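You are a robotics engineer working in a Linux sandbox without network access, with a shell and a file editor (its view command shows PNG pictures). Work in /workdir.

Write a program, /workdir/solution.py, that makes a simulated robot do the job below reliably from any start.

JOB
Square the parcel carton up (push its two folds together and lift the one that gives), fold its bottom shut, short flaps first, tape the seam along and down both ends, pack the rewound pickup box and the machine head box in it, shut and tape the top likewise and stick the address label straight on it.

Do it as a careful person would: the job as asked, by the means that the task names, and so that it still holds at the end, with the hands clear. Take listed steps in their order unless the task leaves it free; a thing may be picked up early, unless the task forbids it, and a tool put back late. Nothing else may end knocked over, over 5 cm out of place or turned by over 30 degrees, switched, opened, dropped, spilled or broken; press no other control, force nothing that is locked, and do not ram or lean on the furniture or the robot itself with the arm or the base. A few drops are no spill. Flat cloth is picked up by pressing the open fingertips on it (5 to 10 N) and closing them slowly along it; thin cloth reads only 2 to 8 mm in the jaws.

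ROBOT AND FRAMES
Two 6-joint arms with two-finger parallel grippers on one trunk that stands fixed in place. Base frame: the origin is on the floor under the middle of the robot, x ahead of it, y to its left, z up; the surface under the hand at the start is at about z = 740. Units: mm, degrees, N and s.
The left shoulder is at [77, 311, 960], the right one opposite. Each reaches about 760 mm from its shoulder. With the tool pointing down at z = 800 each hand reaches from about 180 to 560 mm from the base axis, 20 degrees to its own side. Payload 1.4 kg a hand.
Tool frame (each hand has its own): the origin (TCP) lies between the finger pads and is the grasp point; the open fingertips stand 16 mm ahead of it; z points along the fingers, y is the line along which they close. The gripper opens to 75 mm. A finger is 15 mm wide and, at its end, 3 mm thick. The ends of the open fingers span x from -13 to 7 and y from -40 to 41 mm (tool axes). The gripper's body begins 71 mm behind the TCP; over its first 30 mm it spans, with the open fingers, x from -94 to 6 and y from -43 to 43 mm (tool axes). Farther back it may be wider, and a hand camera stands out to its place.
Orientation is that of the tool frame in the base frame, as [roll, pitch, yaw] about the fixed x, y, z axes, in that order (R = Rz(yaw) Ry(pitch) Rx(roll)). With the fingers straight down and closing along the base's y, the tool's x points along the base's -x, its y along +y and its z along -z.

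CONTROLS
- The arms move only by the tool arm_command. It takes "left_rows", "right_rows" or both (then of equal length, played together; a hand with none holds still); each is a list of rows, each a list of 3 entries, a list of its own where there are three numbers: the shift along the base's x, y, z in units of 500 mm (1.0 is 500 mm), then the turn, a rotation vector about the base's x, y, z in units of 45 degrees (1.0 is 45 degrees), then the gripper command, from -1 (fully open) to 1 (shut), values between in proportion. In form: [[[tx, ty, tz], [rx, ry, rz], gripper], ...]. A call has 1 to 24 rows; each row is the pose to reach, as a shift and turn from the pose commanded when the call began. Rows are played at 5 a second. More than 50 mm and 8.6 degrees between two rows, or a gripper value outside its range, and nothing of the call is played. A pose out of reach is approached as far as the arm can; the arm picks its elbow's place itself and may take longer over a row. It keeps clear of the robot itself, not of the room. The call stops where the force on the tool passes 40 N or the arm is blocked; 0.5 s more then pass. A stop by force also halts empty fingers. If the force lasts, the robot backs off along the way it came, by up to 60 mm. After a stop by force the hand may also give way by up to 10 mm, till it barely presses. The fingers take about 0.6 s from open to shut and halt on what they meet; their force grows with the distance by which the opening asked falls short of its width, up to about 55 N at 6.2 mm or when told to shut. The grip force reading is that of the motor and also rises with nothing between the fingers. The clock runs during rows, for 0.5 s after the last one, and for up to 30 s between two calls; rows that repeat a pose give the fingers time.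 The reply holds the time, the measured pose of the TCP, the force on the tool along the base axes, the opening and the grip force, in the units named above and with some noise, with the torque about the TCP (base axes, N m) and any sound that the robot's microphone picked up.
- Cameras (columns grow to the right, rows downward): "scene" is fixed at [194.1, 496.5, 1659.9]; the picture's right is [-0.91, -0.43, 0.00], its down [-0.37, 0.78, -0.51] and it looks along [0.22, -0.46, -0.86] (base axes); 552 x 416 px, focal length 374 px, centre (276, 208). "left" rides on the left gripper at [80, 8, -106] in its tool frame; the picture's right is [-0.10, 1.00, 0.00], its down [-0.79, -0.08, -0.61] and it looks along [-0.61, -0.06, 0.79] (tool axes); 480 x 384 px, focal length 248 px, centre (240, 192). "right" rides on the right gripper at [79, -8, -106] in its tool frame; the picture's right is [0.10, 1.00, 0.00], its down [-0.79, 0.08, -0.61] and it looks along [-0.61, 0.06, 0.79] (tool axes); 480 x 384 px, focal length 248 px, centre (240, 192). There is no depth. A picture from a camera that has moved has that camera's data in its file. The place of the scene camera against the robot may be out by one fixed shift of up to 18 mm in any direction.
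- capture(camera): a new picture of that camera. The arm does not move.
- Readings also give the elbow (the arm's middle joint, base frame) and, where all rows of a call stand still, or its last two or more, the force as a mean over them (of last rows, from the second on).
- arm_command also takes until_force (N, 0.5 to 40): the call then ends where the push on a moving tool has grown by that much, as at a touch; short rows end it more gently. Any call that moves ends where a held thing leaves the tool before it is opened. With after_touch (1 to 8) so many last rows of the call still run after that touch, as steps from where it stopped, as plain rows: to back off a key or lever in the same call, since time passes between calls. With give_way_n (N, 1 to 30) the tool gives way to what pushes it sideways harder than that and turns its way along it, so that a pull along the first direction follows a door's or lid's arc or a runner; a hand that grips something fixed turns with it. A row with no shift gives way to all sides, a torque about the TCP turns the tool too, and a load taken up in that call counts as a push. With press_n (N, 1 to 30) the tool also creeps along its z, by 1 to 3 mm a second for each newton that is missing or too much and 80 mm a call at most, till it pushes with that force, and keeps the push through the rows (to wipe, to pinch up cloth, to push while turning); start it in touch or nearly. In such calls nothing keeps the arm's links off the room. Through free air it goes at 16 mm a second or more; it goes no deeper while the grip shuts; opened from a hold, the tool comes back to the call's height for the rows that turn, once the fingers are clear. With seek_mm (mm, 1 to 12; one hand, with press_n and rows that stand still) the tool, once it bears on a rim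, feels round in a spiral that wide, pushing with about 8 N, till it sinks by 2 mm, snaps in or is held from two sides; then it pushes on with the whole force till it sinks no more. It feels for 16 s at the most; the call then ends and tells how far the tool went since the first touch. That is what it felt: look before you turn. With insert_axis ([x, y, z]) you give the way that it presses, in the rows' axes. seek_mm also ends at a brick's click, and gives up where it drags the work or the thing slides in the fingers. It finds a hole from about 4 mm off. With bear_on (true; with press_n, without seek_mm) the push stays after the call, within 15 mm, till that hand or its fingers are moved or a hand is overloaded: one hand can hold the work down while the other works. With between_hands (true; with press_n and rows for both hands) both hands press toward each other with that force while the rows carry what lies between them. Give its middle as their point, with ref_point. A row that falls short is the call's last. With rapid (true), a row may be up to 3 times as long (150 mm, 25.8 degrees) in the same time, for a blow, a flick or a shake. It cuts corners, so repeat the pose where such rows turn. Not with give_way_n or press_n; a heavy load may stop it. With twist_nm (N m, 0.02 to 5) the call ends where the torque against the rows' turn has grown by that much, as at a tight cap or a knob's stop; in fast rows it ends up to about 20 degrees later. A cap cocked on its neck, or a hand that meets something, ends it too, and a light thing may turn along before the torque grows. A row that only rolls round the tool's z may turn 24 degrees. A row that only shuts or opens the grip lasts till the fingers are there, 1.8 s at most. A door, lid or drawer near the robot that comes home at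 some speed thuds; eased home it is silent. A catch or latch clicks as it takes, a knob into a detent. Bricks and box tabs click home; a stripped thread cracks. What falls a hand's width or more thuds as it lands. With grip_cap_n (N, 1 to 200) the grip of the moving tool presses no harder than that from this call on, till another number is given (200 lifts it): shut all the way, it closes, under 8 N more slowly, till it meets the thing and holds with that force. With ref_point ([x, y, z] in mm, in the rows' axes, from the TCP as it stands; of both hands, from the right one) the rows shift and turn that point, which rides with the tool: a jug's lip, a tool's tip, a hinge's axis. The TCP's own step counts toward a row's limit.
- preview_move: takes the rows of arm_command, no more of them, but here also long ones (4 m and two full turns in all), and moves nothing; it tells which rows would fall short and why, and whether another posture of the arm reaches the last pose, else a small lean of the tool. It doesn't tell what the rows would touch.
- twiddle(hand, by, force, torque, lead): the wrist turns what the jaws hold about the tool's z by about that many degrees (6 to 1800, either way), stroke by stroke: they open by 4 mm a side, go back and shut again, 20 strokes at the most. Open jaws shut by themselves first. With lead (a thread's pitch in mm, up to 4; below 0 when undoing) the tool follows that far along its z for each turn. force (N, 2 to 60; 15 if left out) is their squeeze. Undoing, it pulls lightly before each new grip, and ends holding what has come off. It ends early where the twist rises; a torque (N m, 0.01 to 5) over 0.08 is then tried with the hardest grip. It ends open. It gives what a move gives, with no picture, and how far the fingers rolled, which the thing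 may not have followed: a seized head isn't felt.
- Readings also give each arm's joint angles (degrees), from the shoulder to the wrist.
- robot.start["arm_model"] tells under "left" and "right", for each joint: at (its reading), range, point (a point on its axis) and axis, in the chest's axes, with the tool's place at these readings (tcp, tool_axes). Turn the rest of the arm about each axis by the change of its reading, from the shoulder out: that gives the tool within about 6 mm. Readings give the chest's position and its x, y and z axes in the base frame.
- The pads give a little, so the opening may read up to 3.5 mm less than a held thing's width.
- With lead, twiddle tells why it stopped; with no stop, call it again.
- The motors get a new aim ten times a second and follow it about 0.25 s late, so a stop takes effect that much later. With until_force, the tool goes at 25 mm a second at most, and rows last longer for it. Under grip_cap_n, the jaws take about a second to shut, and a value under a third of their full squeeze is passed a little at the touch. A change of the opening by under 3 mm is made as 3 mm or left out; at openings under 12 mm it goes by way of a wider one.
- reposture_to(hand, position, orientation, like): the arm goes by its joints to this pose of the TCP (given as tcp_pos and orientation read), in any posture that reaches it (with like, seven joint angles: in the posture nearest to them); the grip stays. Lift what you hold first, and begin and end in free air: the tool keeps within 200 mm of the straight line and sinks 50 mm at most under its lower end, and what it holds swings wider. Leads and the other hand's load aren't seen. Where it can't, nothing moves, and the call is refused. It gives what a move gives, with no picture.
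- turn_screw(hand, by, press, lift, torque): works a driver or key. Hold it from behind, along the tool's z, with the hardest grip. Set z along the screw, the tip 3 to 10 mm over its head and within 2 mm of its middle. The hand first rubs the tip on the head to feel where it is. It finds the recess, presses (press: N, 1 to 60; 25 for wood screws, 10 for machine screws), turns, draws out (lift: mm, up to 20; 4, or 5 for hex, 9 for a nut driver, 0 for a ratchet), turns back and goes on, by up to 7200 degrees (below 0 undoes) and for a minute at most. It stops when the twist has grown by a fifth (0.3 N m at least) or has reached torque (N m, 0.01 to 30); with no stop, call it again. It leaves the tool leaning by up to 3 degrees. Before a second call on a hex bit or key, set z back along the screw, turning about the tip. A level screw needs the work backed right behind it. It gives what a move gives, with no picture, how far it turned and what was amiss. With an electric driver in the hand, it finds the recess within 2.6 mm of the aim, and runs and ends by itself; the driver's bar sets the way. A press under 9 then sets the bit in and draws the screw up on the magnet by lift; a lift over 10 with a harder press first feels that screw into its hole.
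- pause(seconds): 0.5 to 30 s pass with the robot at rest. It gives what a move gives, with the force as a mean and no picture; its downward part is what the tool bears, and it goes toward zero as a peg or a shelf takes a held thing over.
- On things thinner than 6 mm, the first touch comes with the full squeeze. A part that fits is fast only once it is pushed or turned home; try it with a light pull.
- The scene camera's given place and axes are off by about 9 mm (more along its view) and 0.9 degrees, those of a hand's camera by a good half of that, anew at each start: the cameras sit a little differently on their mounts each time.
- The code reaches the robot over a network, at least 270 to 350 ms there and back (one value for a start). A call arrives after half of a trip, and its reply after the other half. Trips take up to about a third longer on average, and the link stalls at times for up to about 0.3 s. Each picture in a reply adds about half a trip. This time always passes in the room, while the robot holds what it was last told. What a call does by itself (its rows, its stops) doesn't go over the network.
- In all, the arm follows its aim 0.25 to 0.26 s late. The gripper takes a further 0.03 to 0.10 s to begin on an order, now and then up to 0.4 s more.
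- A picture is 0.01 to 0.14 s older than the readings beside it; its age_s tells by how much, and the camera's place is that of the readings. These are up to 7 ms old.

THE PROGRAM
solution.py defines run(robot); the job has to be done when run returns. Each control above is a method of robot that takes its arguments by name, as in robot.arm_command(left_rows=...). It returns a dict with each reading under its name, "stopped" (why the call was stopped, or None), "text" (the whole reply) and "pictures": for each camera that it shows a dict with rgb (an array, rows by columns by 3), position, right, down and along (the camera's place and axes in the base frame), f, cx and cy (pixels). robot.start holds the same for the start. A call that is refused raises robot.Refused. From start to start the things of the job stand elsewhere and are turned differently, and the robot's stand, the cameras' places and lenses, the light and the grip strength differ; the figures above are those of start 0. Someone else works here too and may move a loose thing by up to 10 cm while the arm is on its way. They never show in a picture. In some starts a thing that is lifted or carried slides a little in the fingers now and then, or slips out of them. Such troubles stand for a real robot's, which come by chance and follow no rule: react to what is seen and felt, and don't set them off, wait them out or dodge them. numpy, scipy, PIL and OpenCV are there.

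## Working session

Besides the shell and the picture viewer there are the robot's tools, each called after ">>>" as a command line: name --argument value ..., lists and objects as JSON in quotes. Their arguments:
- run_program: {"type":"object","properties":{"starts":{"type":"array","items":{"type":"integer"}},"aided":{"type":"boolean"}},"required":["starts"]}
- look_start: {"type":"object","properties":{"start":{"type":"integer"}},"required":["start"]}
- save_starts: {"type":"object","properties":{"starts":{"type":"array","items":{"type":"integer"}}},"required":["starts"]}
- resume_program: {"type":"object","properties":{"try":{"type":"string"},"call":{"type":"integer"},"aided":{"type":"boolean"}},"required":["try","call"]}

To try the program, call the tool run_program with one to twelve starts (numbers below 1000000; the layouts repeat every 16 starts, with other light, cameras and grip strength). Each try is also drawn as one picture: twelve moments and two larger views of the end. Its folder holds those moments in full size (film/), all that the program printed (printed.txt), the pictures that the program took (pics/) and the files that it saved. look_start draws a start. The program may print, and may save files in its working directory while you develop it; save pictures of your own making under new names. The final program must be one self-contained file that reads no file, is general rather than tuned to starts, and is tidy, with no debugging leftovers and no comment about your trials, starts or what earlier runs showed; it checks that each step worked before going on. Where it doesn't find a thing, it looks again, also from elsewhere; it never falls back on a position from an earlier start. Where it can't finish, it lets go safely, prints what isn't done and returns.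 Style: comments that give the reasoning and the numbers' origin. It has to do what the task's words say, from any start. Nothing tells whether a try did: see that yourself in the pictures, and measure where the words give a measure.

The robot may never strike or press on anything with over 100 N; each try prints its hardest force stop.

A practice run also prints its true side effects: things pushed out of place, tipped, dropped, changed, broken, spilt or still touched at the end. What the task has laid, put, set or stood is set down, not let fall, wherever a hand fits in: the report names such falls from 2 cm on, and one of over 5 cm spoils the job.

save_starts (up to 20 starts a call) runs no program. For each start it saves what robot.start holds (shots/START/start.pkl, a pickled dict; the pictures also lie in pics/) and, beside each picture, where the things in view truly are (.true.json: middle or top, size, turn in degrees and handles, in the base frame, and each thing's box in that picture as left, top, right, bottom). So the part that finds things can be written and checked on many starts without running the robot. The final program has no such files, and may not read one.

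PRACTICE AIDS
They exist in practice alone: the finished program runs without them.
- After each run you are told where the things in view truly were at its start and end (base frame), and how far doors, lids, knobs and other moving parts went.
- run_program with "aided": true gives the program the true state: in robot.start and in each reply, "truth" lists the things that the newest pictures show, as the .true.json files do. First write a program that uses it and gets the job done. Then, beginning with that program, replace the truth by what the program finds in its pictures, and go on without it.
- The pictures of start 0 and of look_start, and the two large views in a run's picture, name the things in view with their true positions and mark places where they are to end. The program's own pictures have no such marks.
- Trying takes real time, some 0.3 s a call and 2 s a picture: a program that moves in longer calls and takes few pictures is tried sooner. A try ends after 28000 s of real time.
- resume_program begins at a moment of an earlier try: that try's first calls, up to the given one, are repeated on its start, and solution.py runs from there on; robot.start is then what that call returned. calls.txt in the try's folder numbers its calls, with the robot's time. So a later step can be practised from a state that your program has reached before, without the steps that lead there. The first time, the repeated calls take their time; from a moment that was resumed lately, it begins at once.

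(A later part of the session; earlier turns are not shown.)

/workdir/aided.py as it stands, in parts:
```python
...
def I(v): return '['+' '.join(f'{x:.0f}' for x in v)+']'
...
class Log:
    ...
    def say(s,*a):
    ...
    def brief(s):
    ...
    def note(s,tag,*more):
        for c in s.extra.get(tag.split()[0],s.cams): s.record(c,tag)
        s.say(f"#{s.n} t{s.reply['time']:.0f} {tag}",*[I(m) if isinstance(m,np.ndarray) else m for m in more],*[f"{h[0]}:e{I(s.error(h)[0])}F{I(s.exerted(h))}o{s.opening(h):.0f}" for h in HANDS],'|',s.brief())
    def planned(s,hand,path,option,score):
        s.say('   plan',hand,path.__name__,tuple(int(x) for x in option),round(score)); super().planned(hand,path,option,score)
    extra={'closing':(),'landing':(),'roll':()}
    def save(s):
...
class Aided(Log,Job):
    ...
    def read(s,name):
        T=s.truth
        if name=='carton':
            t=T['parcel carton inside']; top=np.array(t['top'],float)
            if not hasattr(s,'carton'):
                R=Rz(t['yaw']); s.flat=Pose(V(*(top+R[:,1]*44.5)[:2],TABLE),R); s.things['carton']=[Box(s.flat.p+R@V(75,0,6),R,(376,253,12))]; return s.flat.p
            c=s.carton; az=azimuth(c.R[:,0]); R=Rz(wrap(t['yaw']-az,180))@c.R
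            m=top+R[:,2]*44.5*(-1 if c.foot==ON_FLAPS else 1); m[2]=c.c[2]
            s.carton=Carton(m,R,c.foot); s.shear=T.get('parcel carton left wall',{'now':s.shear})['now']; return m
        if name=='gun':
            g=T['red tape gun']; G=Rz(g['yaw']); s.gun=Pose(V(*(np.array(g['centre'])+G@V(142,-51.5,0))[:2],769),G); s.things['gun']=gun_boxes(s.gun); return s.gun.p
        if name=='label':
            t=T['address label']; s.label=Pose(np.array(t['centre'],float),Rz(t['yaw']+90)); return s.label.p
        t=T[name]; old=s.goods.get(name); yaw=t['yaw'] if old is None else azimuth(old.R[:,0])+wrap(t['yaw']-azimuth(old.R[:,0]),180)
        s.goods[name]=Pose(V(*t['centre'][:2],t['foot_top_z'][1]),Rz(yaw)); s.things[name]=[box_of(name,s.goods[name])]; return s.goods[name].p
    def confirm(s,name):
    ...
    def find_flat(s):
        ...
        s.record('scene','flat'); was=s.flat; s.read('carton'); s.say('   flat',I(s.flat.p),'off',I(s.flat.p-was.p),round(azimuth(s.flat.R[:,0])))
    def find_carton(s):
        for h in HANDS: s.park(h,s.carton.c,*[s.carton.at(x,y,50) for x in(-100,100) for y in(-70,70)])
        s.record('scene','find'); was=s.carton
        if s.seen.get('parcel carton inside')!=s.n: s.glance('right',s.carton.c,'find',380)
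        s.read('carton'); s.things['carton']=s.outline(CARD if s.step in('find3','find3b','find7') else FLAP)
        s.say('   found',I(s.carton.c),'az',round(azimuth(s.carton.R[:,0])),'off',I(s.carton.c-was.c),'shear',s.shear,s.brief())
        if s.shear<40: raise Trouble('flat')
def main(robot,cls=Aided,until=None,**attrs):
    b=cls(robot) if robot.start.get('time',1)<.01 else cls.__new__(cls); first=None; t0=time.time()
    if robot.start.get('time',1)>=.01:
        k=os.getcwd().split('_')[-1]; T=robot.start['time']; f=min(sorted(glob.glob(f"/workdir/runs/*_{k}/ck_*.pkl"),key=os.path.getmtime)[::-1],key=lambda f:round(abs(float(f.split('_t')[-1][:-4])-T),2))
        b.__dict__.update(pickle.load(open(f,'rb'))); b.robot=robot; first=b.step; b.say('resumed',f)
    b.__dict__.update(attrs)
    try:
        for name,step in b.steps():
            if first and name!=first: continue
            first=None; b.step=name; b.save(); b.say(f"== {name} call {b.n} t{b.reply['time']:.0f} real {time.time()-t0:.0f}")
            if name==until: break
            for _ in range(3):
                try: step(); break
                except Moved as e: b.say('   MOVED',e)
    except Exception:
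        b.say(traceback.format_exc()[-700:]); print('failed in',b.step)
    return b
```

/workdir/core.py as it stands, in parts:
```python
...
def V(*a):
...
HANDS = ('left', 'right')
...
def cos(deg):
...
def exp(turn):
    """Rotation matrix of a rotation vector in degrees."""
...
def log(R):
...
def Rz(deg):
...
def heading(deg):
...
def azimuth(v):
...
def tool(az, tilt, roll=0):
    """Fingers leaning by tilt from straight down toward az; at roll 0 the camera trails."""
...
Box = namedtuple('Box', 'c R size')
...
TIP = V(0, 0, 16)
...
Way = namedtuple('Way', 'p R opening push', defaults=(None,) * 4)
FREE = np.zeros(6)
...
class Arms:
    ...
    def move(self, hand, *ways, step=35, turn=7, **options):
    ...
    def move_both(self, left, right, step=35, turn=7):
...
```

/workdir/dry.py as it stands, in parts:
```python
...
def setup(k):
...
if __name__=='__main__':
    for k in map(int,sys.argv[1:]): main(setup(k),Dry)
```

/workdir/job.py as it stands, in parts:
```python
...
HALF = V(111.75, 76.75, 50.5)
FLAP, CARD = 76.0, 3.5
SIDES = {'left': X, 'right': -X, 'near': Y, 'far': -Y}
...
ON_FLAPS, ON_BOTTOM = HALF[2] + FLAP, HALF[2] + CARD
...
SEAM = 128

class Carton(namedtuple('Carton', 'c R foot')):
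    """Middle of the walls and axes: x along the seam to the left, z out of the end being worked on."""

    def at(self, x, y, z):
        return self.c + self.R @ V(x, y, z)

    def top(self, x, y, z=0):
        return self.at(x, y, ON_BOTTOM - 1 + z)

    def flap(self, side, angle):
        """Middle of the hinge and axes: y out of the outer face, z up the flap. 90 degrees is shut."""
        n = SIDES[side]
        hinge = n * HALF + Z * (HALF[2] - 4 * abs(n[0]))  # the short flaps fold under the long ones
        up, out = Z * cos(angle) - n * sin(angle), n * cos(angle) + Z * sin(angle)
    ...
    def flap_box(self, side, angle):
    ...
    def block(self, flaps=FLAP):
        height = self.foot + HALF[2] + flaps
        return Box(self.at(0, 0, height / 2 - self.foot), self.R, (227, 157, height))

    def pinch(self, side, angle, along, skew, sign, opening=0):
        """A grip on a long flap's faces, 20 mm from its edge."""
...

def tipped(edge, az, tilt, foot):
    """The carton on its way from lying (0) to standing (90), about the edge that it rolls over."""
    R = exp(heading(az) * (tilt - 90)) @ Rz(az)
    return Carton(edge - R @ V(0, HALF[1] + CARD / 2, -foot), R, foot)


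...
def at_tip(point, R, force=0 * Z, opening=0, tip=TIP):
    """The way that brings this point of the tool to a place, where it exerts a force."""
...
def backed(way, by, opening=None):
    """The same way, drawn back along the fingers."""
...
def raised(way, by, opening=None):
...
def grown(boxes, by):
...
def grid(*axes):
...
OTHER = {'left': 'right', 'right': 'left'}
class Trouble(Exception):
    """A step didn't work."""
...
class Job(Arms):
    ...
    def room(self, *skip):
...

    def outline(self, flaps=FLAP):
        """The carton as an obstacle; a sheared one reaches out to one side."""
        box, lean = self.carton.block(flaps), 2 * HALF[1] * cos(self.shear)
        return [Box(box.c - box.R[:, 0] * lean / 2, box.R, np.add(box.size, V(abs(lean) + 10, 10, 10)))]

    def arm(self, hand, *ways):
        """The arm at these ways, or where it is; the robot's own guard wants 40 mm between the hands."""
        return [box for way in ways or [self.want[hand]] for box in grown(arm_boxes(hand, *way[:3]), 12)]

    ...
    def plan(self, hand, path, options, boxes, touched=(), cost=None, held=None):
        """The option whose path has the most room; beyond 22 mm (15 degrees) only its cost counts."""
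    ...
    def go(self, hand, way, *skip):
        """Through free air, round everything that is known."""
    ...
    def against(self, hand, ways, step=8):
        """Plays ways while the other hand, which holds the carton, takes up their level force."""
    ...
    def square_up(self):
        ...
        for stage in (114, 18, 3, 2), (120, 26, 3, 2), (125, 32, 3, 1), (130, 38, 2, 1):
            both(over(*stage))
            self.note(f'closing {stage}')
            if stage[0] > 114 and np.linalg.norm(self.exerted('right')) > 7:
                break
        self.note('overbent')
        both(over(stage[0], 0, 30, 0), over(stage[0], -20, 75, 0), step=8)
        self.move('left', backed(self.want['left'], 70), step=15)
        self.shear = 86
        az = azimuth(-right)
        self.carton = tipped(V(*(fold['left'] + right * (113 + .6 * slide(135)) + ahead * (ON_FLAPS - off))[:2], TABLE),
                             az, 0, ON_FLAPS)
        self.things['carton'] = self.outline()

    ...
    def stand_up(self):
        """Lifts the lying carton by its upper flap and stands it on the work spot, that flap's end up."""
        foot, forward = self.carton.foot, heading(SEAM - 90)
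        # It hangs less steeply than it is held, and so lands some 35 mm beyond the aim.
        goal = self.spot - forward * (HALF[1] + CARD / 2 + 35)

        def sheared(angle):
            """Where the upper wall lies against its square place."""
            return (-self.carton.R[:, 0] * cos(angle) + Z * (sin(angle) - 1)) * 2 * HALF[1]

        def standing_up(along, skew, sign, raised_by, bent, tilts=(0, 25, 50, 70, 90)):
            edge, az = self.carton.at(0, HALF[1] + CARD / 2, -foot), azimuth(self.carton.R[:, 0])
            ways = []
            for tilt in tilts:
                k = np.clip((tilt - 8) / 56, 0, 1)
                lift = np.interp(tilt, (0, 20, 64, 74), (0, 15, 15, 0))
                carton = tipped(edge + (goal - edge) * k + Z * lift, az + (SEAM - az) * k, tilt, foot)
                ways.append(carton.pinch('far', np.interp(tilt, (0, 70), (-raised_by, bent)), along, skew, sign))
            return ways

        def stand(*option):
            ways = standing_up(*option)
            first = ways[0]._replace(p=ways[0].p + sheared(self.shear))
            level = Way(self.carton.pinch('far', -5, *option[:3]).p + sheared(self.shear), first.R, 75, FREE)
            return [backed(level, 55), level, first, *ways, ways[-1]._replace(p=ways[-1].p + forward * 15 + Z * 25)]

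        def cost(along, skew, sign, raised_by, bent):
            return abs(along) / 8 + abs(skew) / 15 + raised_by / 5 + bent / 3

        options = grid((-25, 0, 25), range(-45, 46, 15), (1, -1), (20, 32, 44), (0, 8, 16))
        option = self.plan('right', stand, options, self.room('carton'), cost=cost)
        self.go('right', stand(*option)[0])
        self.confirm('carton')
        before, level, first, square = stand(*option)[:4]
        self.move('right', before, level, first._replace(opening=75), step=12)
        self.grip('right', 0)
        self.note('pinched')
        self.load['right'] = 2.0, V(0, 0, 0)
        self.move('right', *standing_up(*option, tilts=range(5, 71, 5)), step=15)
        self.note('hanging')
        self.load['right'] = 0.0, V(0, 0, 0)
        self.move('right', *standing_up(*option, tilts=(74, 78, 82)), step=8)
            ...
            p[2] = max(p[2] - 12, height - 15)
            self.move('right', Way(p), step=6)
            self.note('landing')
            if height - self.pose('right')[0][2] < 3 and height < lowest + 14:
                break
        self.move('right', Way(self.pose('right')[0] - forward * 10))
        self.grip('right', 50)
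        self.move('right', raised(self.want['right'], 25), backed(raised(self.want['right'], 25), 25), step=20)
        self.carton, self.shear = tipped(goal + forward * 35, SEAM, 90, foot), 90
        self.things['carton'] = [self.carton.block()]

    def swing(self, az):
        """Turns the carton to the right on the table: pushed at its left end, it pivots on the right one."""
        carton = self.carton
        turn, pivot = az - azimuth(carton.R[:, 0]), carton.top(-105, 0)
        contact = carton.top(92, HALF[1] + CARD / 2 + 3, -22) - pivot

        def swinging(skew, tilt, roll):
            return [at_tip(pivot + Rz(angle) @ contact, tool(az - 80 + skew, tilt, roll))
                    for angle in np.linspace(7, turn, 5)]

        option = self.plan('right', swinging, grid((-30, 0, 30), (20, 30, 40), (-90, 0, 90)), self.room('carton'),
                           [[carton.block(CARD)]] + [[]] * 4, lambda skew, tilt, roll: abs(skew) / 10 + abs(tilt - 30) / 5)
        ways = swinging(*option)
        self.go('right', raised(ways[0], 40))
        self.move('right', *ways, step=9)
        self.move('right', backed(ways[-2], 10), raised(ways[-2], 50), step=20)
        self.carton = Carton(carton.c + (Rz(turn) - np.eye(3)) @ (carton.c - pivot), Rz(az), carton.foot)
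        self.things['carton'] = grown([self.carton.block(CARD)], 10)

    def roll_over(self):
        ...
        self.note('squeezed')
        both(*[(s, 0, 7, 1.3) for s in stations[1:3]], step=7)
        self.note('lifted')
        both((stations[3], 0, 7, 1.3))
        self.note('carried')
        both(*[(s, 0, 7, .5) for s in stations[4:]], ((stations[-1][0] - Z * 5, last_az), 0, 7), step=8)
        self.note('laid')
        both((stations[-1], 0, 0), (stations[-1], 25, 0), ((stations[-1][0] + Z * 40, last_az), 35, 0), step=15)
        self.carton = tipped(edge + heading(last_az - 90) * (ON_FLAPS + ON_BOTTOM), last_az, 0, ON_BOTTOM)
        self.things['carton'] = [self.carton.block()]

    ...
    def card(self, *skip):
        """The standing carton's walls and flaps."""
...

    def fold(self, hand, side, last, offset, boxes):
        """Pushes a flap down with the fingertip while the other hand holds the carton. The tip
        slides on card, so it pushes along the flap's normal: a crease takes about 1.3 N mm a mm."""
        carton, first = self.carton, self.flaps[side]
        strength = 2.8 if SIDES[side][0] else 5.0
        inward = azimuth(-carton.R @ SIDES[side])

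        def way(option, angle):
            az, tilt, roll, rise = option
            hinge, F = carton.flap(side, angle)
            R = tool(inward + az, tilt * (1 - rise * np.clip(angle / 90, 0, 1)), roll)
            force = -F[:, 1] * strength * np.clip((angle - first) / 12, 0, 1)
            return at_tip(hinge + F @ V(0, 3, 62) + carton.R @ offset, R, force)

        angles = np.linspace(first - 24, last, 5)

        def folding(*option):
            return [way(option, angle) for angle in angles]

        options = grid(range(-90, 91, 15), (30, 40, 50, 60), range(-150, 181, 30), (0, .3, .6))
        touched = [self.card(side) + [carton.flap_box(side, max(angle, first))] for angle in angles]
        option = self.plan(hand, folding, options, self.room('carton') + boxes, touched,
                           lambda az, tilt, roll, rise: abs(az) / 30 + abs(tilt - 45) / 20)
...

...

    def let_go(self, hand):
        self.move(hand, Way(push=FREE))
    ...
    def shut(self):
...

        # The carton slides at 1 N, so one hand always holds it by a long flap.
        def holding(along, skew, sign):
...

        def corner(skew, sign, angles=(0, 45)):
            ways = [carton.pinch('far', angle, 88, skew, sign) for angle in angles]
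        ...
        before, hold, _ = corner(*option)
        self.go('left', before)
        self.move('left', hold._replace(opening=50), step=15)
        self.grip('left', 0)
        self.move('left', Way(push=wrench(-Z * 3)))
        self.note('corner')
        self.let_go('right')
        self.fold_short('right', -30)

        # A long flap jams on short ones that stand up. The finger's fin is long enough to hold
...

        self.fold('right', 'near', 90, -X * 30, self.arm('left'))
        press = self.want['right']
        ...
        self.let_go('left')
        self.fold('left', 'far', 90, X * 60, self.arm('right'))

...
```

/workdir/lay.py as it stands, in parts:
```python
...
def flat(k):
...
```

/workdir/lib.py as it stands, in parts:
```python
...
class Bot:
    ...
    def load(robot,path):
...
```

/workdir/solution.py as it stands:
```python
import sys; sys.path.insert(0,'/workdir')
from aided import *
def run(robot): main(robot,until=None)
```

View /workdir/v/a.png

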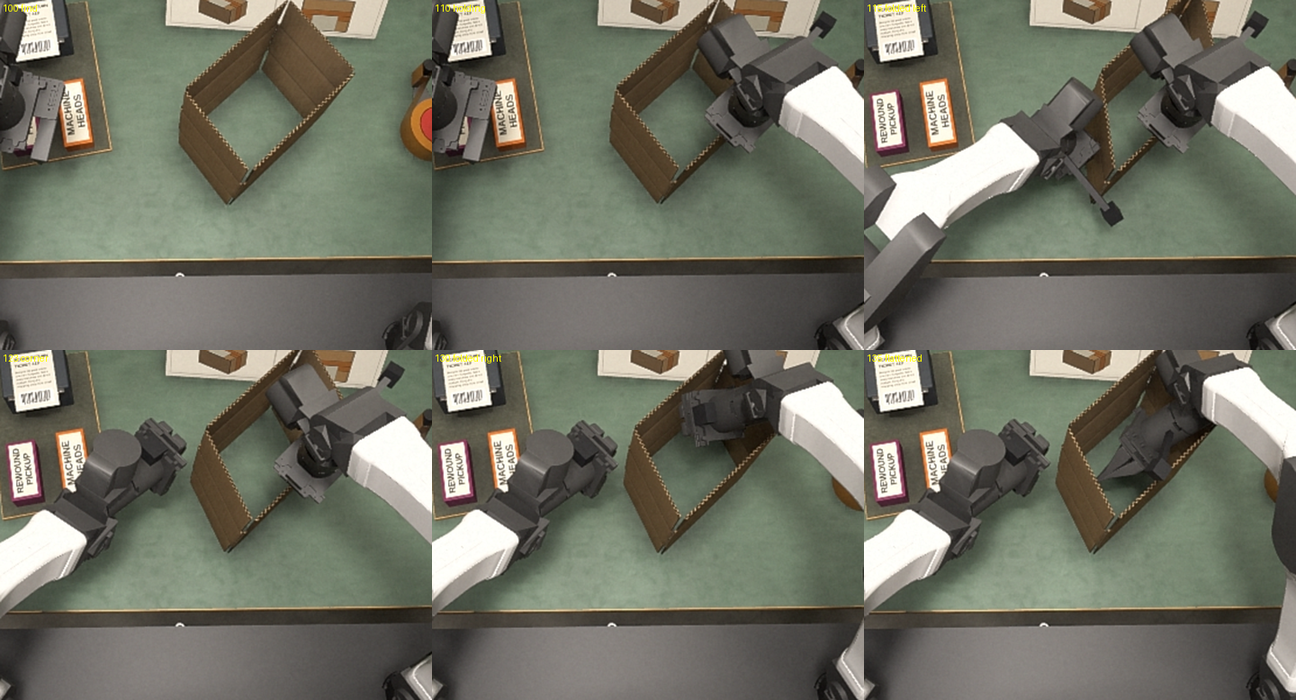

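```bash
cd /workdir; python3 - <<'E'
import pickle,numpy as np,glob
from job import *
np.set_printoptions(precision=0,suppress=True)
for n in (110,115,123,130):
    d=pickle.load(open(f'runs/068_start3/rec/{n:04d}.pkl','rb')); c=d['state']['carton']
    print(n,c.c,c.R.round(2).tolist(),[ (h,(d['pose'][h][0]+d['pose'][h][1]@TIP-c.c)@c.R) for h in HANDS])
    print([(t['name'][14:],np.array(t['centre']).round().tolist(),t.get('now')) for t in d['truth'] if 'flap' in t['name'] and 'bottom' in t['name']])
E
```

```text
110 [422. -96. 866.] [[-0.68, -0.73, 0.0], [0.73, -0.68, 0.0], [0.0, 0.0, 1.0]] [('left', array([ 327., -163.,  129.])), ('right', array([-74.,  77.,  92.]))]
[('front bottom flap', [367.0, -147.0, 955.0], -2.3), ('right bottom flap', [506.0, -184.0, 951.0], -0.0), ('back bottom flap', [492.0, -57.0, 955.0], 2.3), ('left bottom flap', [355.0, -19.0, 951.0], -0.0)]
115 [422. -96. 866.] [[-0.68, -0.73, 0.0], [0.73, -0.68, 0.0], [0.0, 0.0, 1.0]] [('left', array([75., 28.,  0.])), ('right', array([-75.,  78.,  93.]))]
[('front bottom flap', [366.0, -149.0, 955.0], -2.0), ('left bottom flap', [368.0, -60.0, 951.0], 1.3), ('right bottom flap', [518.0, -223.0, 951.0], -0.0), ('back bottom flap', [518.0, -135.0, 955.0], 2.2)]
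123 [422. -96. 866.] [[-0.68, -0.73, 0.0], [0.73, -0.68, 0.0], [0.0, 0.0, 1.0]] [('left', array([ 84., -75.,  78.])), ('right', array([-74.,  78.,  92.]))]
[('front bottom flap', [366.0, -149.0, 956.0], -0.0), ('left bottom flap', [361.0, -36.0, 955.0], 1.2), ('right bottom flap', [512.0, -200.0, 954.0], -0.0), ('back bottom flap', [505.0, -87.0, 960.0], 2.2)]
130 [422. -96. 866.] [[-0.68, -0.73, 0.0], [0.73, -0.68, 0.0], [0.0, 0.0, 1.0]] [('left', array([ 87., -73.,  70.])), ('right', array([-63., -24.,  16.]))]
[('back bottom flap', [507.0, -84.0, 955.0], 2.2), ('left bottom flap', [363.0, -33.0, 951.0], 1.2), ('right bottom flap', [514.0, -199.0, 951.0], -1.4), ('front bottom flap', [368.0, -147.0, 955.0], -1.4)]
```

```bash
cd /workdir; for r in 034 035 037 038; do echo "=== $r"; sed -n 3,30p runs/${r}_start3/solution.py | cut -c1-200; grep -E "lB|rB" runs/${r}_start3/printed.txt | cut -c1-170 | head -12; done | head -120
```

```text
=== 034
def run(robot):
    b=Dev.restore(robot,'/workdir/runs/030_start3/state_free.pkl'); b.verbose=False; h='right'
    c,C=standing(b); yaw=azimuth(C[:,0]); CB=[Box(c,C,(230,160,253))]
    R=lean(0,8)@tool(yaw+180,-15)
    cam(b,h,c,C,'a+',R,CB); b.save('one')
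    c,C=standing(b); R=tool(yaw+180,0); th=b.truth['parcel carton right bottom flap']['now']
    deep(b,h,c,C,'a+',R,th,150)
    c,C=standing(b); th=b.truth['parcel carton right bottom flap']['now']
    deep(b,h,c,C,'a+',R,th,150,20); b.call('pause',seconds=10); say(b,h); b.save('two')
30 e[ 3.5 -6.9  8.9] F[-0.3  0.2 -6.2]    fT=3 lW=85 rB=24 [312, -149, 866] -88.0 90
55 e[ 3.6 -1.5  2. ] F[-0.5 -0.1 -4.1]    bB=-4 lW=85 rB=54 [312, -143, 866] -88.0 90
90 e[-2.5 -9.2  7.1] F[ 0.9  0.6 -7.7]    bB=-5 lW=85 rB=59 [312, -118, 866] -88.0 90
up e[ 1.7 -1.6 -2.9] F[-1.   1.3  1.7]    bB=-5 lW=81 rB=30 [312, -100, 866] -88.0 90
90 e[ 2.9  3.5 -0.3] F[-0.3 -0.9 -3.2]    bB=-5 lW=87 rB=90 [321, -105, 866] -92.0 90
120 e[ 1.8  2.7 -4.3] F[-0.4 -0.8 -2.4]    bB=-5 lW=88 rB=118 [321, -105, 866] -92.0 90
150 e[-6.9 -9.5 -9. ] F[-0.  -0.6  0.2]    bB=-5 lW=87 rB=66 [313, -152, 866] -89.0 90
up e[ 7.3  2.6 -1.3] F[-0.4  0.   0.5]    bB=-5 lW=87 rB=66 [313, -152, 866] -89.0 90
90 e[ 1.   0.1 -4.1] F[-0.3 -0.  -1.4]    bB=-5 lW=88 rB=93 [313, -153, 866] -89.0 90
120 e[-0.5  1.4 -3.1] F[ 0.1 -0.7 -3.1]    bB=-5 lW=88 rB=119 [313, -153, 866] -89.0 90
150 e[-7.  -9.3 -7. ] F[-0.1 -0.5 -0.5]    bB=-5 lW=87 rB=69 [311, -201, 866] -88.0 90
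wait e[ -7.7 -10.1  -8. ] F[-0.1 -0.3  0.1]    bB=-5 lW=87 rB=69 [311, -201, 866] -88.0 90
=== 035
def run(robot):
    b=Dev.restore(robot,'/workdir/runs/034_start3/state_two.pkl'); b.verbose=False; h='right'
    c,C=standing(b); yaw=azimuth(C[:,0]); CB=[Box(c,C,(230,160,253))]
    cam(b,h,c,C,'a-',lean(0,6)@tool(yaw+18,-20),CB)
    c,C=standing(b); th=b.truth['parcel carton left bottom flap']['now']
    deep(b,h,c,C,'a-',lean(0,6)@tool(yaw+18,-8),th,125); b.save('short')
    c,C=standing(b); yaw=azimuth(C[:,0]); CB=[Box(c,C,(230,160,253))]
    cam(b,h,c,C,'w-',tool(yaw+90,-15),CB,P=6); b.save('long')
30 e[ 0.5 10.4  8.7] F[ 0.1 -1.1 -5.1]    bB=-5 lB=18 lW=87 rB=68 [311, -201, 866] -88.0 90
55 e[-2.4  0.3  4.4] F[ 0.4  1.4 -5.7]    bB=-5 lB=53 lW=87 rB=68 [311, -201, 866] -88.0 90
up e[-0.7  0.3 -0.1] F[ 0.1 -0.4 -0. ]    bB=-5 lB=25 lW=87 rB=68 [311, -201, 866] -88.0 90
90 e[-2.1 -2.2 -1.8] F[ 0.3  0.8 -3.2]    bB=-5 lB=89 lW=87 rB=68 [311, -196, 866] -88.0 90
125 e[-2.1 -3.2 -2. ] F[ 0.3  1.5 -4.4]    bB=-5 lB=120 lW=87 rB=78 [311, -196, 866] -88.0 90
up e[-0.2  0.5  0.7] F[ 0.   0.  -0.2]    bB=-5 lB=64 lW=87 rB=68 [311, -191, 866] -89.0 90
30 e[-8.2 17.1 29. ] F[ -3.8  -1.7 -23.3]    bB=-5 lB=64 lW=87 rB=68 [310, -192, 866] -88.0 90
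55 e[-14.1  17.3  46. ] F[ -5.8  -1.  -30.4]    bB=-5 bT=6 fB=7 fT=-6 lB=64 lW=90 rB=68 [319, -191, 866] -88.0 90
up e[19.7 16.2 -4.1] F[ 2.5 -1.2 -3.5]    bB=-5 bT=5 fB=6 lB=64 lW=90 rB=68 [324, -194, 866] -89.0 90
=== 037
def run(robot):
    b=Dev.restore(robot,'/workdir/runs/035_start3/state_short.pkl'); b.verbose=False; h='left'
    c,C=standing(b); yaw=azimuth(C[:,0]); CB=[Box(c,C,(230,160,253))]
    go(b,'right',V(330,-400,1000),tool(0,25),0,CB)
    k='w-'
    p,R=corner_pinch(c,C,k,0,60)
    go(b,h,p-R[:,2]*55,R,50,CB); b.move(h,Way(p),step=15); say(b,h,'at'); b.grip(h,0); say(b,h,'pinched'); b.save('lp')
    H=flap_point(c,C,k,0,0); ax=-C[:,0]
    for a,M,F in [(5,.1,3),(12,.25,5),(20,.4,7),(30,.6,10)]:
        q,R=corner_pinch(c,C,k,a,60)
        w=wrench(-F*Z,H-q-C[:,0]*60); w[3:]+=ax*M
        b.move(h,Way(q,R,None,w),step=8,turn=3); say(b,h,f'{a} {b.error(h)[1]}')
at e[-2.1  2.4 -1.9] F[ 0.2 -0.3 -0.4]    bB=-5 lB=64 lW=87 rB=68 [311, -191, 866] -89.0 90
pinched e[-1.2  1.9 -1.2] F[ 0.2 -0.3 -0.4]    bB=-5 lB=64 lW=87 rB=68 [318, -190, 867] -89.0 90
5 [ 0.1 -0.9 -0.4] e[-3.9  0.8 -1.9] F[-0.6  1.  -2.7]    bB=-5 fB=3 lB=64 lW=88 rB=68 [318, -191, 866] -89.0 90
12 [ 0.1 -2.5 -0.4] e[-1.  -0.7  0.1] F[-1.6  1.4 -4.4]    bB=-5 fB=7 lB=64 lW=90 rB=68 [323, -195, 869] -89.0 91
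20 [-0.3 -6.   1.2] e[11.9 -2.3  7.6] F[-3.5  0.5 -7. ]    bB=-5 bT=8 fB=7 lB=64 lW=90 rB=68 [343, -198, 878] -87.0 94
30 [ -0.9 -11.    2.8] e[26.3 -3.5 15.7] F[ -5.6  -0.6 -10.8]    bB=-5 bT=14 fB=7 lB=64 lW=90 rB=69 [367, -201, 886] -84.0 98
=== 038
def run(robot):
    b=Dev.restore(robot,'/workdir/runs/037_start3/state_lp.pkl'); b.verbose=False; h='right'
    c,C=standing(b); yaw=azimuth(C[:,0]); CB=[Box(c,C,(230,160,253))]
    b.move('left',Way(push=wrench(-4*Z,V(20,-20,-20))))
    k='a+'; R=lean(0,8)@tool(yaw+180,0); n=C@SIDES[k][0]; pt=R@V(5,0,16)
    W=lambda th,F,r=60:Way(flap_point(c,C,k,th,r,0,2)-pt,R,0,wrench(-F*(n*cos(th)+Z*sin(th)),pt))
    go(b,h,W(60,0).p+Z*60,R,0,CB)
    b.move(h,W(66,0),W(80,2),W(95,3),step=8); say(b,h,'95')
    b.call('pause',seconds=20)
    b.move(h,W(80,0),W(60,0),step=8); say(b,h,'after 20 s at 95')
    for th in 110,120,130,140,150:
        b.move(h,W(th-10,3),W(th,3.5),step=8); say(b,h,th)
    b.move(h,*[W(t,0) for t in (130,110,90,70)],step=12); say(b,h,'up')
    b.call('pause',seconds=20); say(b,h,'later')
    b.save('ob')
95 e[-0.1  0.6 -3.1] F[-0.3 -0.5 -1.3]    bB=-5 lB=64 lW=88 rB=95 [318, -190, 866] -89.0 90
after 20 s at 95 e[-0.2  1.5 -3.6] F[-0.5 -0.   1.7]    bB=-5 lB=64 lW=87 rB=68 [318, -190, 866] -89.0 90
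110 e[-1.1 -2.6 -2.3] F[-0.3 -0.6 -2. ]    bB=-5 lB=64 lW=87 rB=109 [318, -190, 866] -89.0 90
120 e[-1.2 -2.3 -0.9] F[-0.3 -1.1 -2.5]    bB=-5 lB=64 lW=87 rB=117 [318, -190, 866] -89.0 90
130 e[-1.3 -2.6 -1.6] F[-0.3 -1.5 -1.7]    bB=-5 lB=64 lW=87 rB=127 [318, -190, 866] -89.0 90
140 e[ 0.7 -3.  -0.8] F[-0.5 -1.9 -1.4]    bB=-5 lB=64 lW=87 rB=137 [318, -190, 866] -89.0 90
150 e[ 0.1 -3.3  0.5] F[-0.  -2.4 -1.8]    bB=-5 lB=64 lW=87 rB=146 [318, -190, 866] -89.0 90
up e[ 0.8  0.7 -5.1] F[-1.1  0.3  2.8]    bB=-5 lB=64 lW=87 rB=83 [318, -190, 866] -89.0 90
later e[ 1.4  0.9 -4.5] F[-1.   0.3  2.5]    bB=-5 lB=64 lW=87 rB=83 [318, -190, 866] -89.0 90
```

```bash
cd /workdir; grep -n -A22 "^def cam" ex.py dev.py | cut -c1-220 | head -50; grep -n -A10 "^def lean" ex.py dev.py | cut -c1-200 | head -4; for r in 030 031 032 033; do echo "=== $r"; sed -n 4,12p runs/${r}_start3/solution.py | cut -c1-170; grep -E "lW" runs/${r}_start3/printed.txt | cut -c1-150 | head -8; done | head -70
```

```text
ex.py:142:def cam(b,h,c,C,k,R,CB,th0=0,end=92,along=0,P=4):
ex.py-143-    n=C@SIDES[k][0]; fin=R@V(-26,0,-11); corner=R@V(-7,0,16)
ex.py-144-    W=lambda th,r,pt,F:Way(flap_point(c,C,k,th,r,along,2)-pt,R,0,wrench(-F*Z,pt))
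ex.py-145-    w=W(th0,76,fin,0); go(b,h,w.p+Z*25,R,0,CB); b.move(h,w,W(th0+4,76,fin,P*.6),*[W(t,76,fin,P) for t in np.linspace(th0+10,max(30,th0+15),3)],step=8); say(b,h,'30')
ex.py-146-    b.move(h,*[W(t,76,fin,P) for t in (38,46,55)],step=8); say(b,h,'55')
ex.py-147-    b.move(h,W(25,76,fin,0),Way(W(25,76,fin,0).p+Z*30),step=15); say(b,h,'up')
ex.py-148-def deep(b,h,c,C,k,R,th0,end,wait=0,r=62,along=0):
ex.py-149-    n=C@SIDES[k][0]; pt=R@V(5,0,16)
ex.py-150-    W=lambda th,F:Way(flap_point(c,C,k,th,r,along,2)-pt,R,0,wrench(-F*Z+n*max(0,th-110)/15,pt))
ex.py-151-    b.move(h,Way(W(th0,0).p+Z*20,R,0,FREE),W(th0,0),*[W(t,3.5) for t in np.linspace(th0+5,90,4)],step=8); say(b,h,'90')
ex.py-152-    for lo,hi in[(100,end)]*(end>100):
ex.py-153-        b.move(h,*[W(t,4.5) for t in np.linspace(lo,hi,3)],step=8); say(b,h,hi)
ex.py-154-    if wait: b.call('pause',seconds=wait); say(b,h,'wait')
ex.py-155-    b.move(h,*[W(t,0) for t in np.linspace(end-10,45,4)],Way(W(45,0).p+Z*40),step=12); say(b,h,'up')
ex.py-156-def corner_pinch(c,C,k,ang,s,sg=1,along=88,r=56):
ex.py-157-    """left hand on the left corner of a long flap"""
ex.py-158-    n=C@SIDES[k][0]; e=Z*cos(ang)-n*sin(ang); f=n*cos(ang)+Z*sin(ang); a=C[:,0]
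ex.py-159-    p=flap_point(c,C,k,ang,r)-a*along; z=-e*cos(s)+a*sin(s)
ex.py-160-    return p,frame(z,-e*sg-a*sg)
ex.py-161-def sole(c,C,dz,off,F=0,hinge=H2-4):
ex.py-162-    R=tool(azimuth(-C[:,0]),42,180); tip=c+C@V(-57,off,hinge+2+dz)
ex.py-163-    return Way(tip-R@V(-7,0,16),R,0,wrench(-F*Z,R@V(-50,0,-22)))
--
dev.py:67:def cam_in_tool(h):
dev.py-68-    s=1 if h=='left' else -1
dev.py-69-    return V(80,8*s,-106),frame(V(-.61,-.06*s,.79),V(-.1*s,1,0))
dev.py-70-def view(b,h,target,dirs,dists,boxes=(),held=None,up=18,opening=75):
dev.py-71-    """best reachable pose that shows the target, looking along one of dirs"""
dev.py-72-    o,K=cam_in_tool(h); K=K@exp(X*up); P=[];RR=[];pen=[]
dev.py-73-    for i,d in enumerate(dirs):
dev.py-74-        for j,r in enumerate(dists):
dev.py-75-            for roll in range(0,360,15):
dev.py-76-                R=frame(d,V(.3,.5,.8))@Rz(roll)@K.T; P.append(target-unit(d)*r-R@o); RR.append(R); pen.append(2*i+2*j)
dev.py-77-    P,RR=np.array(P),np.array(RR); Q,r,m=arm_balls(h,P,RR,opening)
dev.py-78-    if held is not None: Q=np.concatenate([Q,P[:,None]+held[0]@np.swapaxes(RR,1,2)],1); r=np.r_[r,held[1]]
dev.py-79-    d=clearance(Q,r,room(b,['red tape gun']*(held is not None))+list(boxes)+other(b,h))
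dev.py-80-    sc=np.minimum(np.minimum(m*3,d),40)-np.array(pen)-500*(m<3); i=sc.argmax(); print('view',h,m[i].round(),d[i].round()); return P[i],RR[i]
dev.py-81-def dirv(az,el): return heading(az)*cos(el)-Z*sin(el)
ex.py:98:def lean(az,t): return exp(-heading(az+90)*t)
ex.py-99-def fold2(b,c,C,S,jobs,end,steps=(1,4,7),hold=False):
ex.py-100-    A=np.r_[-22,np.linspace(0,end,9)]; r=np.interp(A,[60,120],[62,52]); P={}; 
ex.py-101-    for h,(k,along) in jobs.items():
=== 030
    b=Dev.restore(robot,'/workdir/runs/025_start3/state_pinch.pkl'); b.verbose=False
    w=b.want['right']; a=heading(-103); th0=70
    def arc(t,N=2,dz=0): return Way(w.p+a*150*(cos(t)-cos(th0))+Z*(150*(sin(t)-sin(th0))+dz),w.R,0,wrench(-Z*N))
    b.move('right',*[arc(t) for t in np.linspace(70,130,12)],step=10); b.cap('scene'); b.ang()
    b.move('right',*[arc(t,0) for t in np.linspace(130,92,6)],step=10); b.cap('scene'); b.ang()
    c,yaw,C=carton(b); p0,R0=b.want['right'][:2]
    P=tip_path(c,yaw,V(345,-150,0),-90,30,-15,-1); d=p0-P[0][0]; d[2]=0
    P=[(p+d*(1-i/18)+Z*min(12*i,30),R) for i,(p,R) in enumerate(P)]
    b.move('right',*[Way(*x) for x in P[1:]],step=15); b.cap('scene'); b.ang()
    bB=-23 bT=0 bW=49 fB=1 fT=3 lB=-0 lT=1 lW=131 rB=0 rT=-0 rW=131 [378.0, -93.0, 746.0] -103.0 4
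    bB=-23 bT=0 bW=85 fB=1 fT=3 lB=-0 lT=1 lW=95 rB=0 rT=-0 rW=95 [375.0, -92.0, 745.0] -102.0 4
    bB=-6 bT=0 bW=94 fB=1 fT=3 lB=-0 lT=1 lW=86 rB=0 rT=-0 rW=86 [301.0, -147.0, 862.0] -91.0 77
    bB=4 bT=0 bW=93 fB=1 fT=3 lB=-0 lT=1 lW=87 rB=0 rT=-0 rW=87 [316.0, -148.0, 865.0] -91.0 86
    bB=-1 bT=0 bW=95 fB=1 fT=3 lB=-0 lT=1 lW=85 rB=0 rT=-0 rW=85 [311.0, -150.0, 866.0] -88.0 90
    bB=-1 bT=2 bW=96 fB=1 fT=1 lB=17 lT=1 lW=84 rB=20 rT=-0 rW=84 [314.0, -148.0, 866.0] -88.0 90
    bB=-16 bT=2 bW=104 fB=-4 fT=-0 lB=26 lT=1 lW=76 rB=53 rT=-0 rW=76 [301.0, -150.0, 866.0] -80.0 90
    bB=-5 bT=1 bW=93 fB=-1 fT=0 lB=18 lT=1 lW=87 rB=94 rT=-0 rW=87 [311.0, -209.0, 866.0] -81.0 90
=== 031
    b=Dev.restore(robot,'/workdir/runs/030_start3/state_free.pkl'); b.verbose=False
    c,C=standing(b); S=dict.fromkeys(SIDES,0)
    A=np.r_[-22,np.arange(0,121,10)]
    P=arcs(c,C,S,{'left':('a-',0),'right':('a+',0)},A)
    hop(b,{h:(P[h][0][0]+Z*10,P[h][0][1]) for h in P},lift=35,opening=0)
    track(b,P,look=2); b.save('down')
    def rel():
        b.move_both(*[[Way(P[h][-1][0]-P[h][-1][1][:,2]*30+Z*40,push=FREE),Way(P[h][-1][0]-P[h][-1][1][:,2]*60+Z*50)] for h in HANDS],step=15); b.cap('scene'); b.ang()
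    rel()
1 l e[1.  1.1 1.6] F[ 0.2 -0.3 -0.1] r e[ 1.5 -1.8 -2.6] F[-0.2 -0.1  0.7]    lW=85 [311, -149, 866] -88.0 90
3 l e[ 1.9 11.6 -3. ] F[-0.3 -3.8 -1. ] r e[ 2.5 -7.5 -0.2] F[-0.2  2.8 -0.4]    lB=11 lW=84 rB=15 [312, -149, 866] -88.0 90
5 l e[-3.8 -4.5  4.2] F[-0.1 -2.1 -1.5] r e[-0.2  5.4  0.3] F[-0.3  1.   0.9]    bB=-6 lB=5 lW=38 rB=10 [310, -141, 866] -48.0 90
7 l e[-2.6 -2.   7.5] F[ 1.  -2.9 -4.6] r e[ 6.7 -0.9  7.4] F[ 0.   1.8 -3.8]    bB=-6 fB=-3 lB=5 lW=29 rB=9 [319, -136, 866] -46.0 90
9 l e[-4.4  1.2  1. ] F[ 2.  -3.9 -6.7] r e[12.1 -0.7 11.6] F[ -0.6   3.4 -10. ]    bB=-12 fB=-6 fT=-6 lB=8 lW=22 rB=7 [326, -125, 866] -47.0 90
11 l e[-4.  -1.6 10.2] F[  3.7  -6.3 -11. ] r e[14.8  3.8 16.7] F[  0.2   3.7 -15. ]    bB=-14 fB=-9 fT=-10 lB=10 lW=18 rB=8 [329, -119, 866] -47.0 89
13 l e[ -0.5 -10.8  22.1] F[  4.   -5.7 -12.7] r e[11.3  5.4 13.6] F[ -0.3   2.  -14.1]    bB=-16 bT=-5 fB=-12 fT=-7 lB=10 lW=18 rB=7 [328, -121, 866]
    bB=-5 lW=52 rB=7 [314, -168, 867] -54.0 90
=== 032
    b=Dev.restore(robot,'/workdir/runs/030_start3/state_free.pkl'); b.verbose=False
    c,C=standing(b); S=dict.fromkeys(SIDES,0); f=np.array(b.truth['parcel carton']['centre'])+C[:,1]*73.3
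    p,R=pinch_flap('left',f,C,'w-',0,-50)
    hop(b,{'left':(p+Z*50,R)},lift=10,opening=40); b.move('left',Way(p),step=15); b.grip('left',0); b.move('left',Way(push=wrench(-4*Z))); b.cap('scene'); b.ang(); b.save
    c,C=standing(b)
    A=np.r_[-22,np.arange(0,151,10)]
    P=arcs(c,C,S,{'right':('a+',-10)},A)
    hop(b,{h:(P[h][0][0]+Z*10,P[h][0][1]) for h in P},lift=35,opening=0)
    track(b,P,look=2,cap=8); b.save('down'); h='right'
=== 033
    b=Dev.restore(robot,'/workdir/runs/030_start3/state_free.pkl'); b.verbose=False
    c,C=standing(b); S=dict.fromkeys(SIDES,0); f=np.array(b.truth['parcel carton']['centre'])+C[:,1]*73.3
    p,R=pinch_flap('left',f,C,'w-',0,-50)
    CB=[Box(c,C,(230,160,253))]; go(b,'left',p+Z*50,R,40,CB); b.move('left',Way(p),step=15); b.grip('left',0); b.move('left',Way(push=wrench(-4*Z))); b.cap('scene'); b.an
    c,C=standing(b)
    A=np.r_[-22,np.arange(0,151,10)]
    P=arcs(c,C,S,{'right':('a+',-10)},A)
    go(b,'right',*P['right'][0],0,CB)
    track(b,P,look=2,cap=8); b.save('down'); h='right'
    lW=84 [313, -149, 866] -89.0 90
1 r e[ 2.1 -8.7  1.6] F[-0.8  0.9 -2.2]    lW=86 rB=9 [313, -149, 866] -89.0 90
3 r e[-1.6 -4.   1.2] F[-1.2  2.8 -2. ]    lW=97 rB=20 [313, -149, 866] -89.0 90
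5 r e[0. 0. 0.] F[ 0.2  4.3 -2.2]    lW=98 rB=24 [313, -149, 866] -89.0 90
7 r e[0. 0. 0.] F[-1.1  2.8 -3.2]    lW=98 rB=24 [313, -149, 866] -89.0 90
9 r e[0. 0. 0.] F[-1.1  2.9 -3.5]    lW=98 rB=24 [313, -149, 866] -89.0 90
11 r e[0. 0. 0.] F[ 0.4  1.2 -3.7]    lW=98 rB=24 [313, -149, 866] -89.0 90
13 r e[0. 0. 0.] F[-0.2  0.6 -4.4]    lW=98 rB=24 [313, -149, 866] -89.0 90
```

```bash
cd /workdir; python3 - <<'E'
s=open('job.py').read()
s=s.replace('''class Carton(namedtuple('Carton', 'c R foot')):
    """Middle of the walls and axes: x along the seam to the left, z out of the end being worked on."""

    def at(self, x, y, z):
        return self.c + self.R @ V(x, y, z)
''','''class Carton(namedtuple('Carton', 'c R foot skew')):
    """Middle of the walls and axes: x along the seam to the left, z out of the end being worked on.
    Skew is the sine of the angle by which the walls are out of square."""

    def at(self, x, y, z):
        return self.c + self.R @ V(x + y * self.skew, y, z)
''')
s=s.replace("self.R, (227, 157, height))","self.R, (227 + 157 * abs(self.skew), 157, height))")
s=s.replace("def tipped(edge, az, tilt, foot):","def tipped(edge, az, tilt, foot, skew):")
s=s.replace("return Carton(edge - R @ V(0, HALF[1] + CARD / 2, -foot), R, foot)","return Carton(edge - Carton(0, R, foot, skew).at(0, HALF[1] + CARD / 2, -foot), R, foot, skew)")
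a=s.index("    def outline(self"); b=s.index("    def arm(self, hand")
s=s[:a]+s[b:]
s=s.replace("""        self.shear = 86
""","").replace("""                             az, 0, ON_FLAPS)
        self.things['carton'] = self.outline()""","""                             az, 0, ON_FLAPS, .1)
        self.things['carton'] = grown([self.carton.block()], 15)""")
a=s.index("        def sheared(angle):"); b=s.index("        def standing_up(")
s=s[:a]+s[b:]
s=s.replace("foot, forward = self.carton.foot, heading(SEAM - 90)","shape, forward = self.carton[2:], heading(SEAM - 90)")
s=s.replace("self.carton.at(0, HALF[1] + CARD / 2, -foot), azimuth","self.carton.at(0, HALF[1] + CARD / 2, -self.carton.foot), azimuth")
s=s.replace("az + (SEAM - az) * k, tilt, foot)","az + (SEAM - az) * k, tilt, *shape)")
s=s.replace("""            first = ways[0]._replace(p=ways[0].p + sheared(self.shear))
            level = Way(self.carton.pinch('far', -5, *option[:3]).p + sheared(self.shear), first.R, 75, FREE)
            return [backed(level, 55), level, first, *ways,""","""            level = Way(self.carton.pinch('far', -5, *option[:3]).p, ways[0].R, 75, FREE)
            return [backed(level, 55), level, *ways,""")
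s=s.replace("before, level, first, square = stand(*option)[:4]","before, level, first = stand(*option)[:3]")
s=s.replace("self.carton, self.shear = tipped(goal + forward * 35, SEAM, 90, foot), 90","self.carton = tipped(goal + forward * 35, SEAM, 90, *shape)")
s=s.replace("self.carton = Carton(carton.c + (Rz(turn) - np.eye(3)) @ (carton.c - pivot), Rz(az), carton.foot)","self.carton = carton._replace(c=pivot + Rz(turn) @ (carton.c - pivot), R=Rz(az))")
s=s.replace("last_az, 0, ON_BOTTOM)","last_az, 0, ON_BOTTOM,\n                             -carton.skew)")
# folding
a=s.index("    def fold(self, hand"); b=s.index("    def let_go(")
s=s[:a]+'''    def fold_long(self, hand, side, along):
        """Pushes a long flap shut with the fingertip while the other hand holds the carton. The tip
        slides on card, so it pushes along the flap's normal, with the 5 N that the crease takes."""
        carton, first = self.carton, self.flaps[side]
        inward = azimuth(-carton.R @ SIDES[side])

        def way(option, angle):
            az, tilt, roll, rise = option
            hinge, F = carton.flap(side, angle)
            R = tool(inward + az, tilt * (1 - rise * np.clip(angle / 90, 0, 1)), roll)
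            force = -F[:, 1] * 5 * np.clip((angle - first) / 12, 0, 1)
            return at_tip(hinge + F @ V(0, 3, 62) + carton.R[:, 0] * along, R, force)

        angles = np.linspace(first - 24, 90, 5)

        def folding(*option):
            return [way(option, angle) for angle in angles]

        options = grid(range(-90, 91, 15), (30, 40, 50, 60), range(-150, 181, 30), (0, .3, .6))
        touched = [self.card(side) + [carton.flap_box(side, max(angle, first))] for angle in angles]
        option = self.plan(hand, folding, options, self.room('carton') + self.arm(OTHER[hand]), touched,
                           lambda az, tilt, roll, rise: abs(az) / 30 + abs(tilt - 45) / 20)
        self.things['carton'] = self.card()
        self.go(hand, way(option, first - 24))
        self.against(hand, [way(option, angle) for angle in np.r_[first - 12:90:6, 90]])
        self.flaps[side] = 90
        self.note('folded ' + side)

    def fold_short(self, side):
        """A level push on a short flap shears the open carton instead. So the sloping back of the
        right hand's fingers bears down on the flap's edge, which also holds the carton to the table,
        and the tip takes over from 45 degrees on. Bent to 120, the flap comes to rest at about 65."""
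        carton = self.carton
        inward, t = -carton.R @ SIDES[side], carton.R[:, 0]

        def way(option, angle):
            tilt, lean, off = option
            R = exp(-t * lean) @ tool(azimuth(inward), tilt)
            hinge, F = carton.flap(side, angle)
            k = np.clip((angle - 35) / 20, 0, 1)
            point = V(-19, 0, -2) * (1 - k) + V(np.interp(angle, (75, 105), (-7, 6)), 0, 16) * k
            knots = (0, 6, 25, 60, 90, 120)
            force = (inward * np.interp(angle, knots, (0, 2.2, 1, .9, 0, -.9))
                     - Z * np.interp(angle, knots, (0, 4.5, 4, 3, 3, 3)))
            place = hinge + F @ V(0, 2, FLAP - 17 * k) + carton.R[:, 1] * off
            return at_tip(place + Z * FLAP * (1 - cos(angle)) * (angle < 0), R, force, tip=point)

        angles = (-20, 0, 30, 60, 90, 120)

        def camming(*option):
            return [way(option, angle) for angle in angles]

        options = grid((-20, -12, -4, 4), range(-30, 31, 5), range(-40, 41, 10))
        option = self.plan('right', camming, options, self.room('carton') + self.arm('left'),
                           [carton.flap_box(side, self.flaps[side]) for side in ('near', 'far')],
                           lambda tilt, lean, off: abs(tilt + 12) / 5 + abs(lean) / 10 + abs(off + 15) / 15)
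        self.things['carton'] = self.card()
        self.go('right', raised(way(option, -20), 30))
        self.move('right', way(option, -20))
        self.against('right', [way(option, angle) for angle in np.r_[-10, 0:31:5]])
        self.note('folding 30')
        self.against('right', [way(option, angle) for angle in np.r_[36:61:6]])
        self.note('folding 60')
        self.against('right', [way(option, angle) for angle in np.r_[66:121:6]])
        self.note('folded ' + side)
        back = [way(option, angle)._replace(push=FREE) for angle in (105, 90, 70)]
        self.move_both([self.want['left']], [*back, raised(back[-1], 75)], step=15)
        self.flaps[side] = 65
        self.things['carton'] = self.card()

'''+s[b:]
a=s.index("        # The carton slides at 1 N, so one hand always"); b=s.index("        def corner(skew")
s=s[:a]+"        # The carton slides at 1 N, so the left hand holds it by the far flap's corner.\n"+s[b:]
s=s.replace("""        self.go('left', before)
        self.move('left', hold._replace(opening=50), step=15)""","""        self.go('left', before)
        self.confirm('carton')
        self.move('left', hold._replace(opening=50), step=15)""")
s=s.replace("""        self.let_go('right')
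        self.fold_short('right', -30)
""","""        self.fold_short('left')
        self.fold_short('right')
""")
s=s.replace("self.fold('right', 'near', 90, -X * 30, self.arm('left'))","self.fold_long('right', 'near', -30)").replace("self.fold('left', 'far', 90, X * 60, self.arm('right'))","self.fold_long('left', 'far', 60)")
open('job.py','w').write(s)
s=open('aided.py').read()
s=s.replace("""            s.carton=Carton(m,R,c.foot); s.shear=T.get('parcel carton left wall',{'now':s.shear})['now']; return m""",
"""            W=sorted((s.seen.get(n,0),T[n]['now'] if 'back' not in n else 180-T[n]['now']) for n in T if n.endswith('wall') and 'now' in T[n]); s.shear=W[-1][1]
            m=m-R[:,0]*76.75*cos(s.shear); s.carton=Carton(m,R,c.foot,cos(s.shear)*(1 if c.foot==ON_FLAPS else -1)); return m""")
s=s.replace("s.outline(CARD if s.step in('find3','find3b','find7') else FLAP)","grown([s.carton.block(CARD if s.step in('find3','find3b','find7') else FLAP)],5)")
s=s.replace("""'|',s.brief())
""","""'|',s.brief())
        end='bottom' if s.step=='shut1' else 'top'; F=[t['now'] for n,t in s.truth.items() if n.endswith(end+' flap') and s.seen[n]>s.n-3] if s.step[:4]=='shut' else []
        if tag=='shut' and min(F+[90])<75 or tag=='flattened' and max(F+[0])<60: raise Trouble('flaps')
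""").replace("s.seen[n]>s.n-3","s.seen.get(n,0)>s.n-3")
s=s.replace("b.__dict__.update(pickle.load(open(f,'rb')));","b.__dict__.update(pickle.load(open(f,'rb')));")
open('aided.py','w').write(s)
s=open('dry.py').read()
s=s.replace("s.outline(CARD if s.step in('find3','find3b','find7') else FLAP)","grown([s.carton.block(CARD if s.step in('find3','find3b','find7') else FLAP)],5)")
s=s.replace("    def find_carton(s):","    def find_flat(s): s.things['carton']=[Box(s.flat.p+s.flat.R@V(75,0,6),s.flat.R,(376,253,12))]; s.say('   drawn to',I(s.flat.p))\n    def find_carton(s):")
s=s.replace("main(setup(k),Dry)","main(setup(k),Dry,until=os.environ.get('UNTIL'))")
open('dry.py','w').write(s)
E
cat > dry.sh <<'E'
#!/bin/bash
# dry.sh layouts... (UNTIL=step)
echo "$@" | xargs -n1 -P2 python3 /workdir/dry.py
for k in "$@"; do echo -n "## $k: "; grep -v '^==' /tmp/dry/start$k/log.txt | grep -v -E '^ *(File|~|\^|try|self|raise|return|\(|Trace)' | tr '\n' ';' | sed -e 's/   plan //g' -e 's/, /,/g' -e 's/right /R /g' -e 's/left /L /g' -e 's/  UNREACHABLE [^;]*;/U;/g' | cut -c1-${W:-900}; echo; done
E
chmod +x dry.sh; UNTIL=tape1 ./dry.sh 3 8 0 9
```

```text
## 3: L pushing (30,0,-90,30) 25;R pushing (24,0,90,-10) 26;R stand (0,-15,-1,44,0) 10;R turning (-20,-80,30) 28;L corner (-75,1) 0;R camming (-12,0,40) 4;U;R camming (-20,25,-30) 6;U;R flattening (20,0) 4;R folding (0,50,0,0) 38;L folding (30,50,30,0) 24;

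## 8: R pulling (40,0) 28;   drawn to [470 -217 740];L pushing (36,-18,-90,-30) 24;R pushing (36,0,90,-10) 40;R stand (0,-15,-1,20,16) 23;R turning (-60,40,40) 28;U;U;U;U;U;L corner (-75,1) 0;R camming (-12,0,40) 4;U;U;R camming (-20,30,-40) 5;U;R flattening (25,0) -1;U;U;R folding (0,50,0,0) 38;U;L folding (60,50,60,0) 27;

## 0: R pulling (32,0) 27;   drawn to [459 -122 740];L pushing (6,-6,-90,-30) 14;R pushing (36,0,90,-10) 40;R stand (0,-15,-1,20,8) 21;R turning (0,0,50) 46;L corner (-75,1) 0;R camming (-12,0,40) 4;U;R camming (-20,30,-40) 5;U;R flattening (20,0) 4;R folding (0,50,0,0) 38;L folding (45,50,-120,0) 25;

## 9: L pushing (24,-18,-90,-30) 22;R pushing (24,-12,90,-30) 22;R stand (0,-30,-1,20,8) 25;U;U;U;U;U;R turning (-40,20,50) 29;U;U;U;U;U;L corner (-75,1) 0;R camming (-4,0,40) 4;U;U;R camming (-20,30,-40) 4;U;U;R flattening (25,8) -1;U;U;U;R folding (0,50,0,0) 38;U;L folding (60,50,60,0) 27;
```

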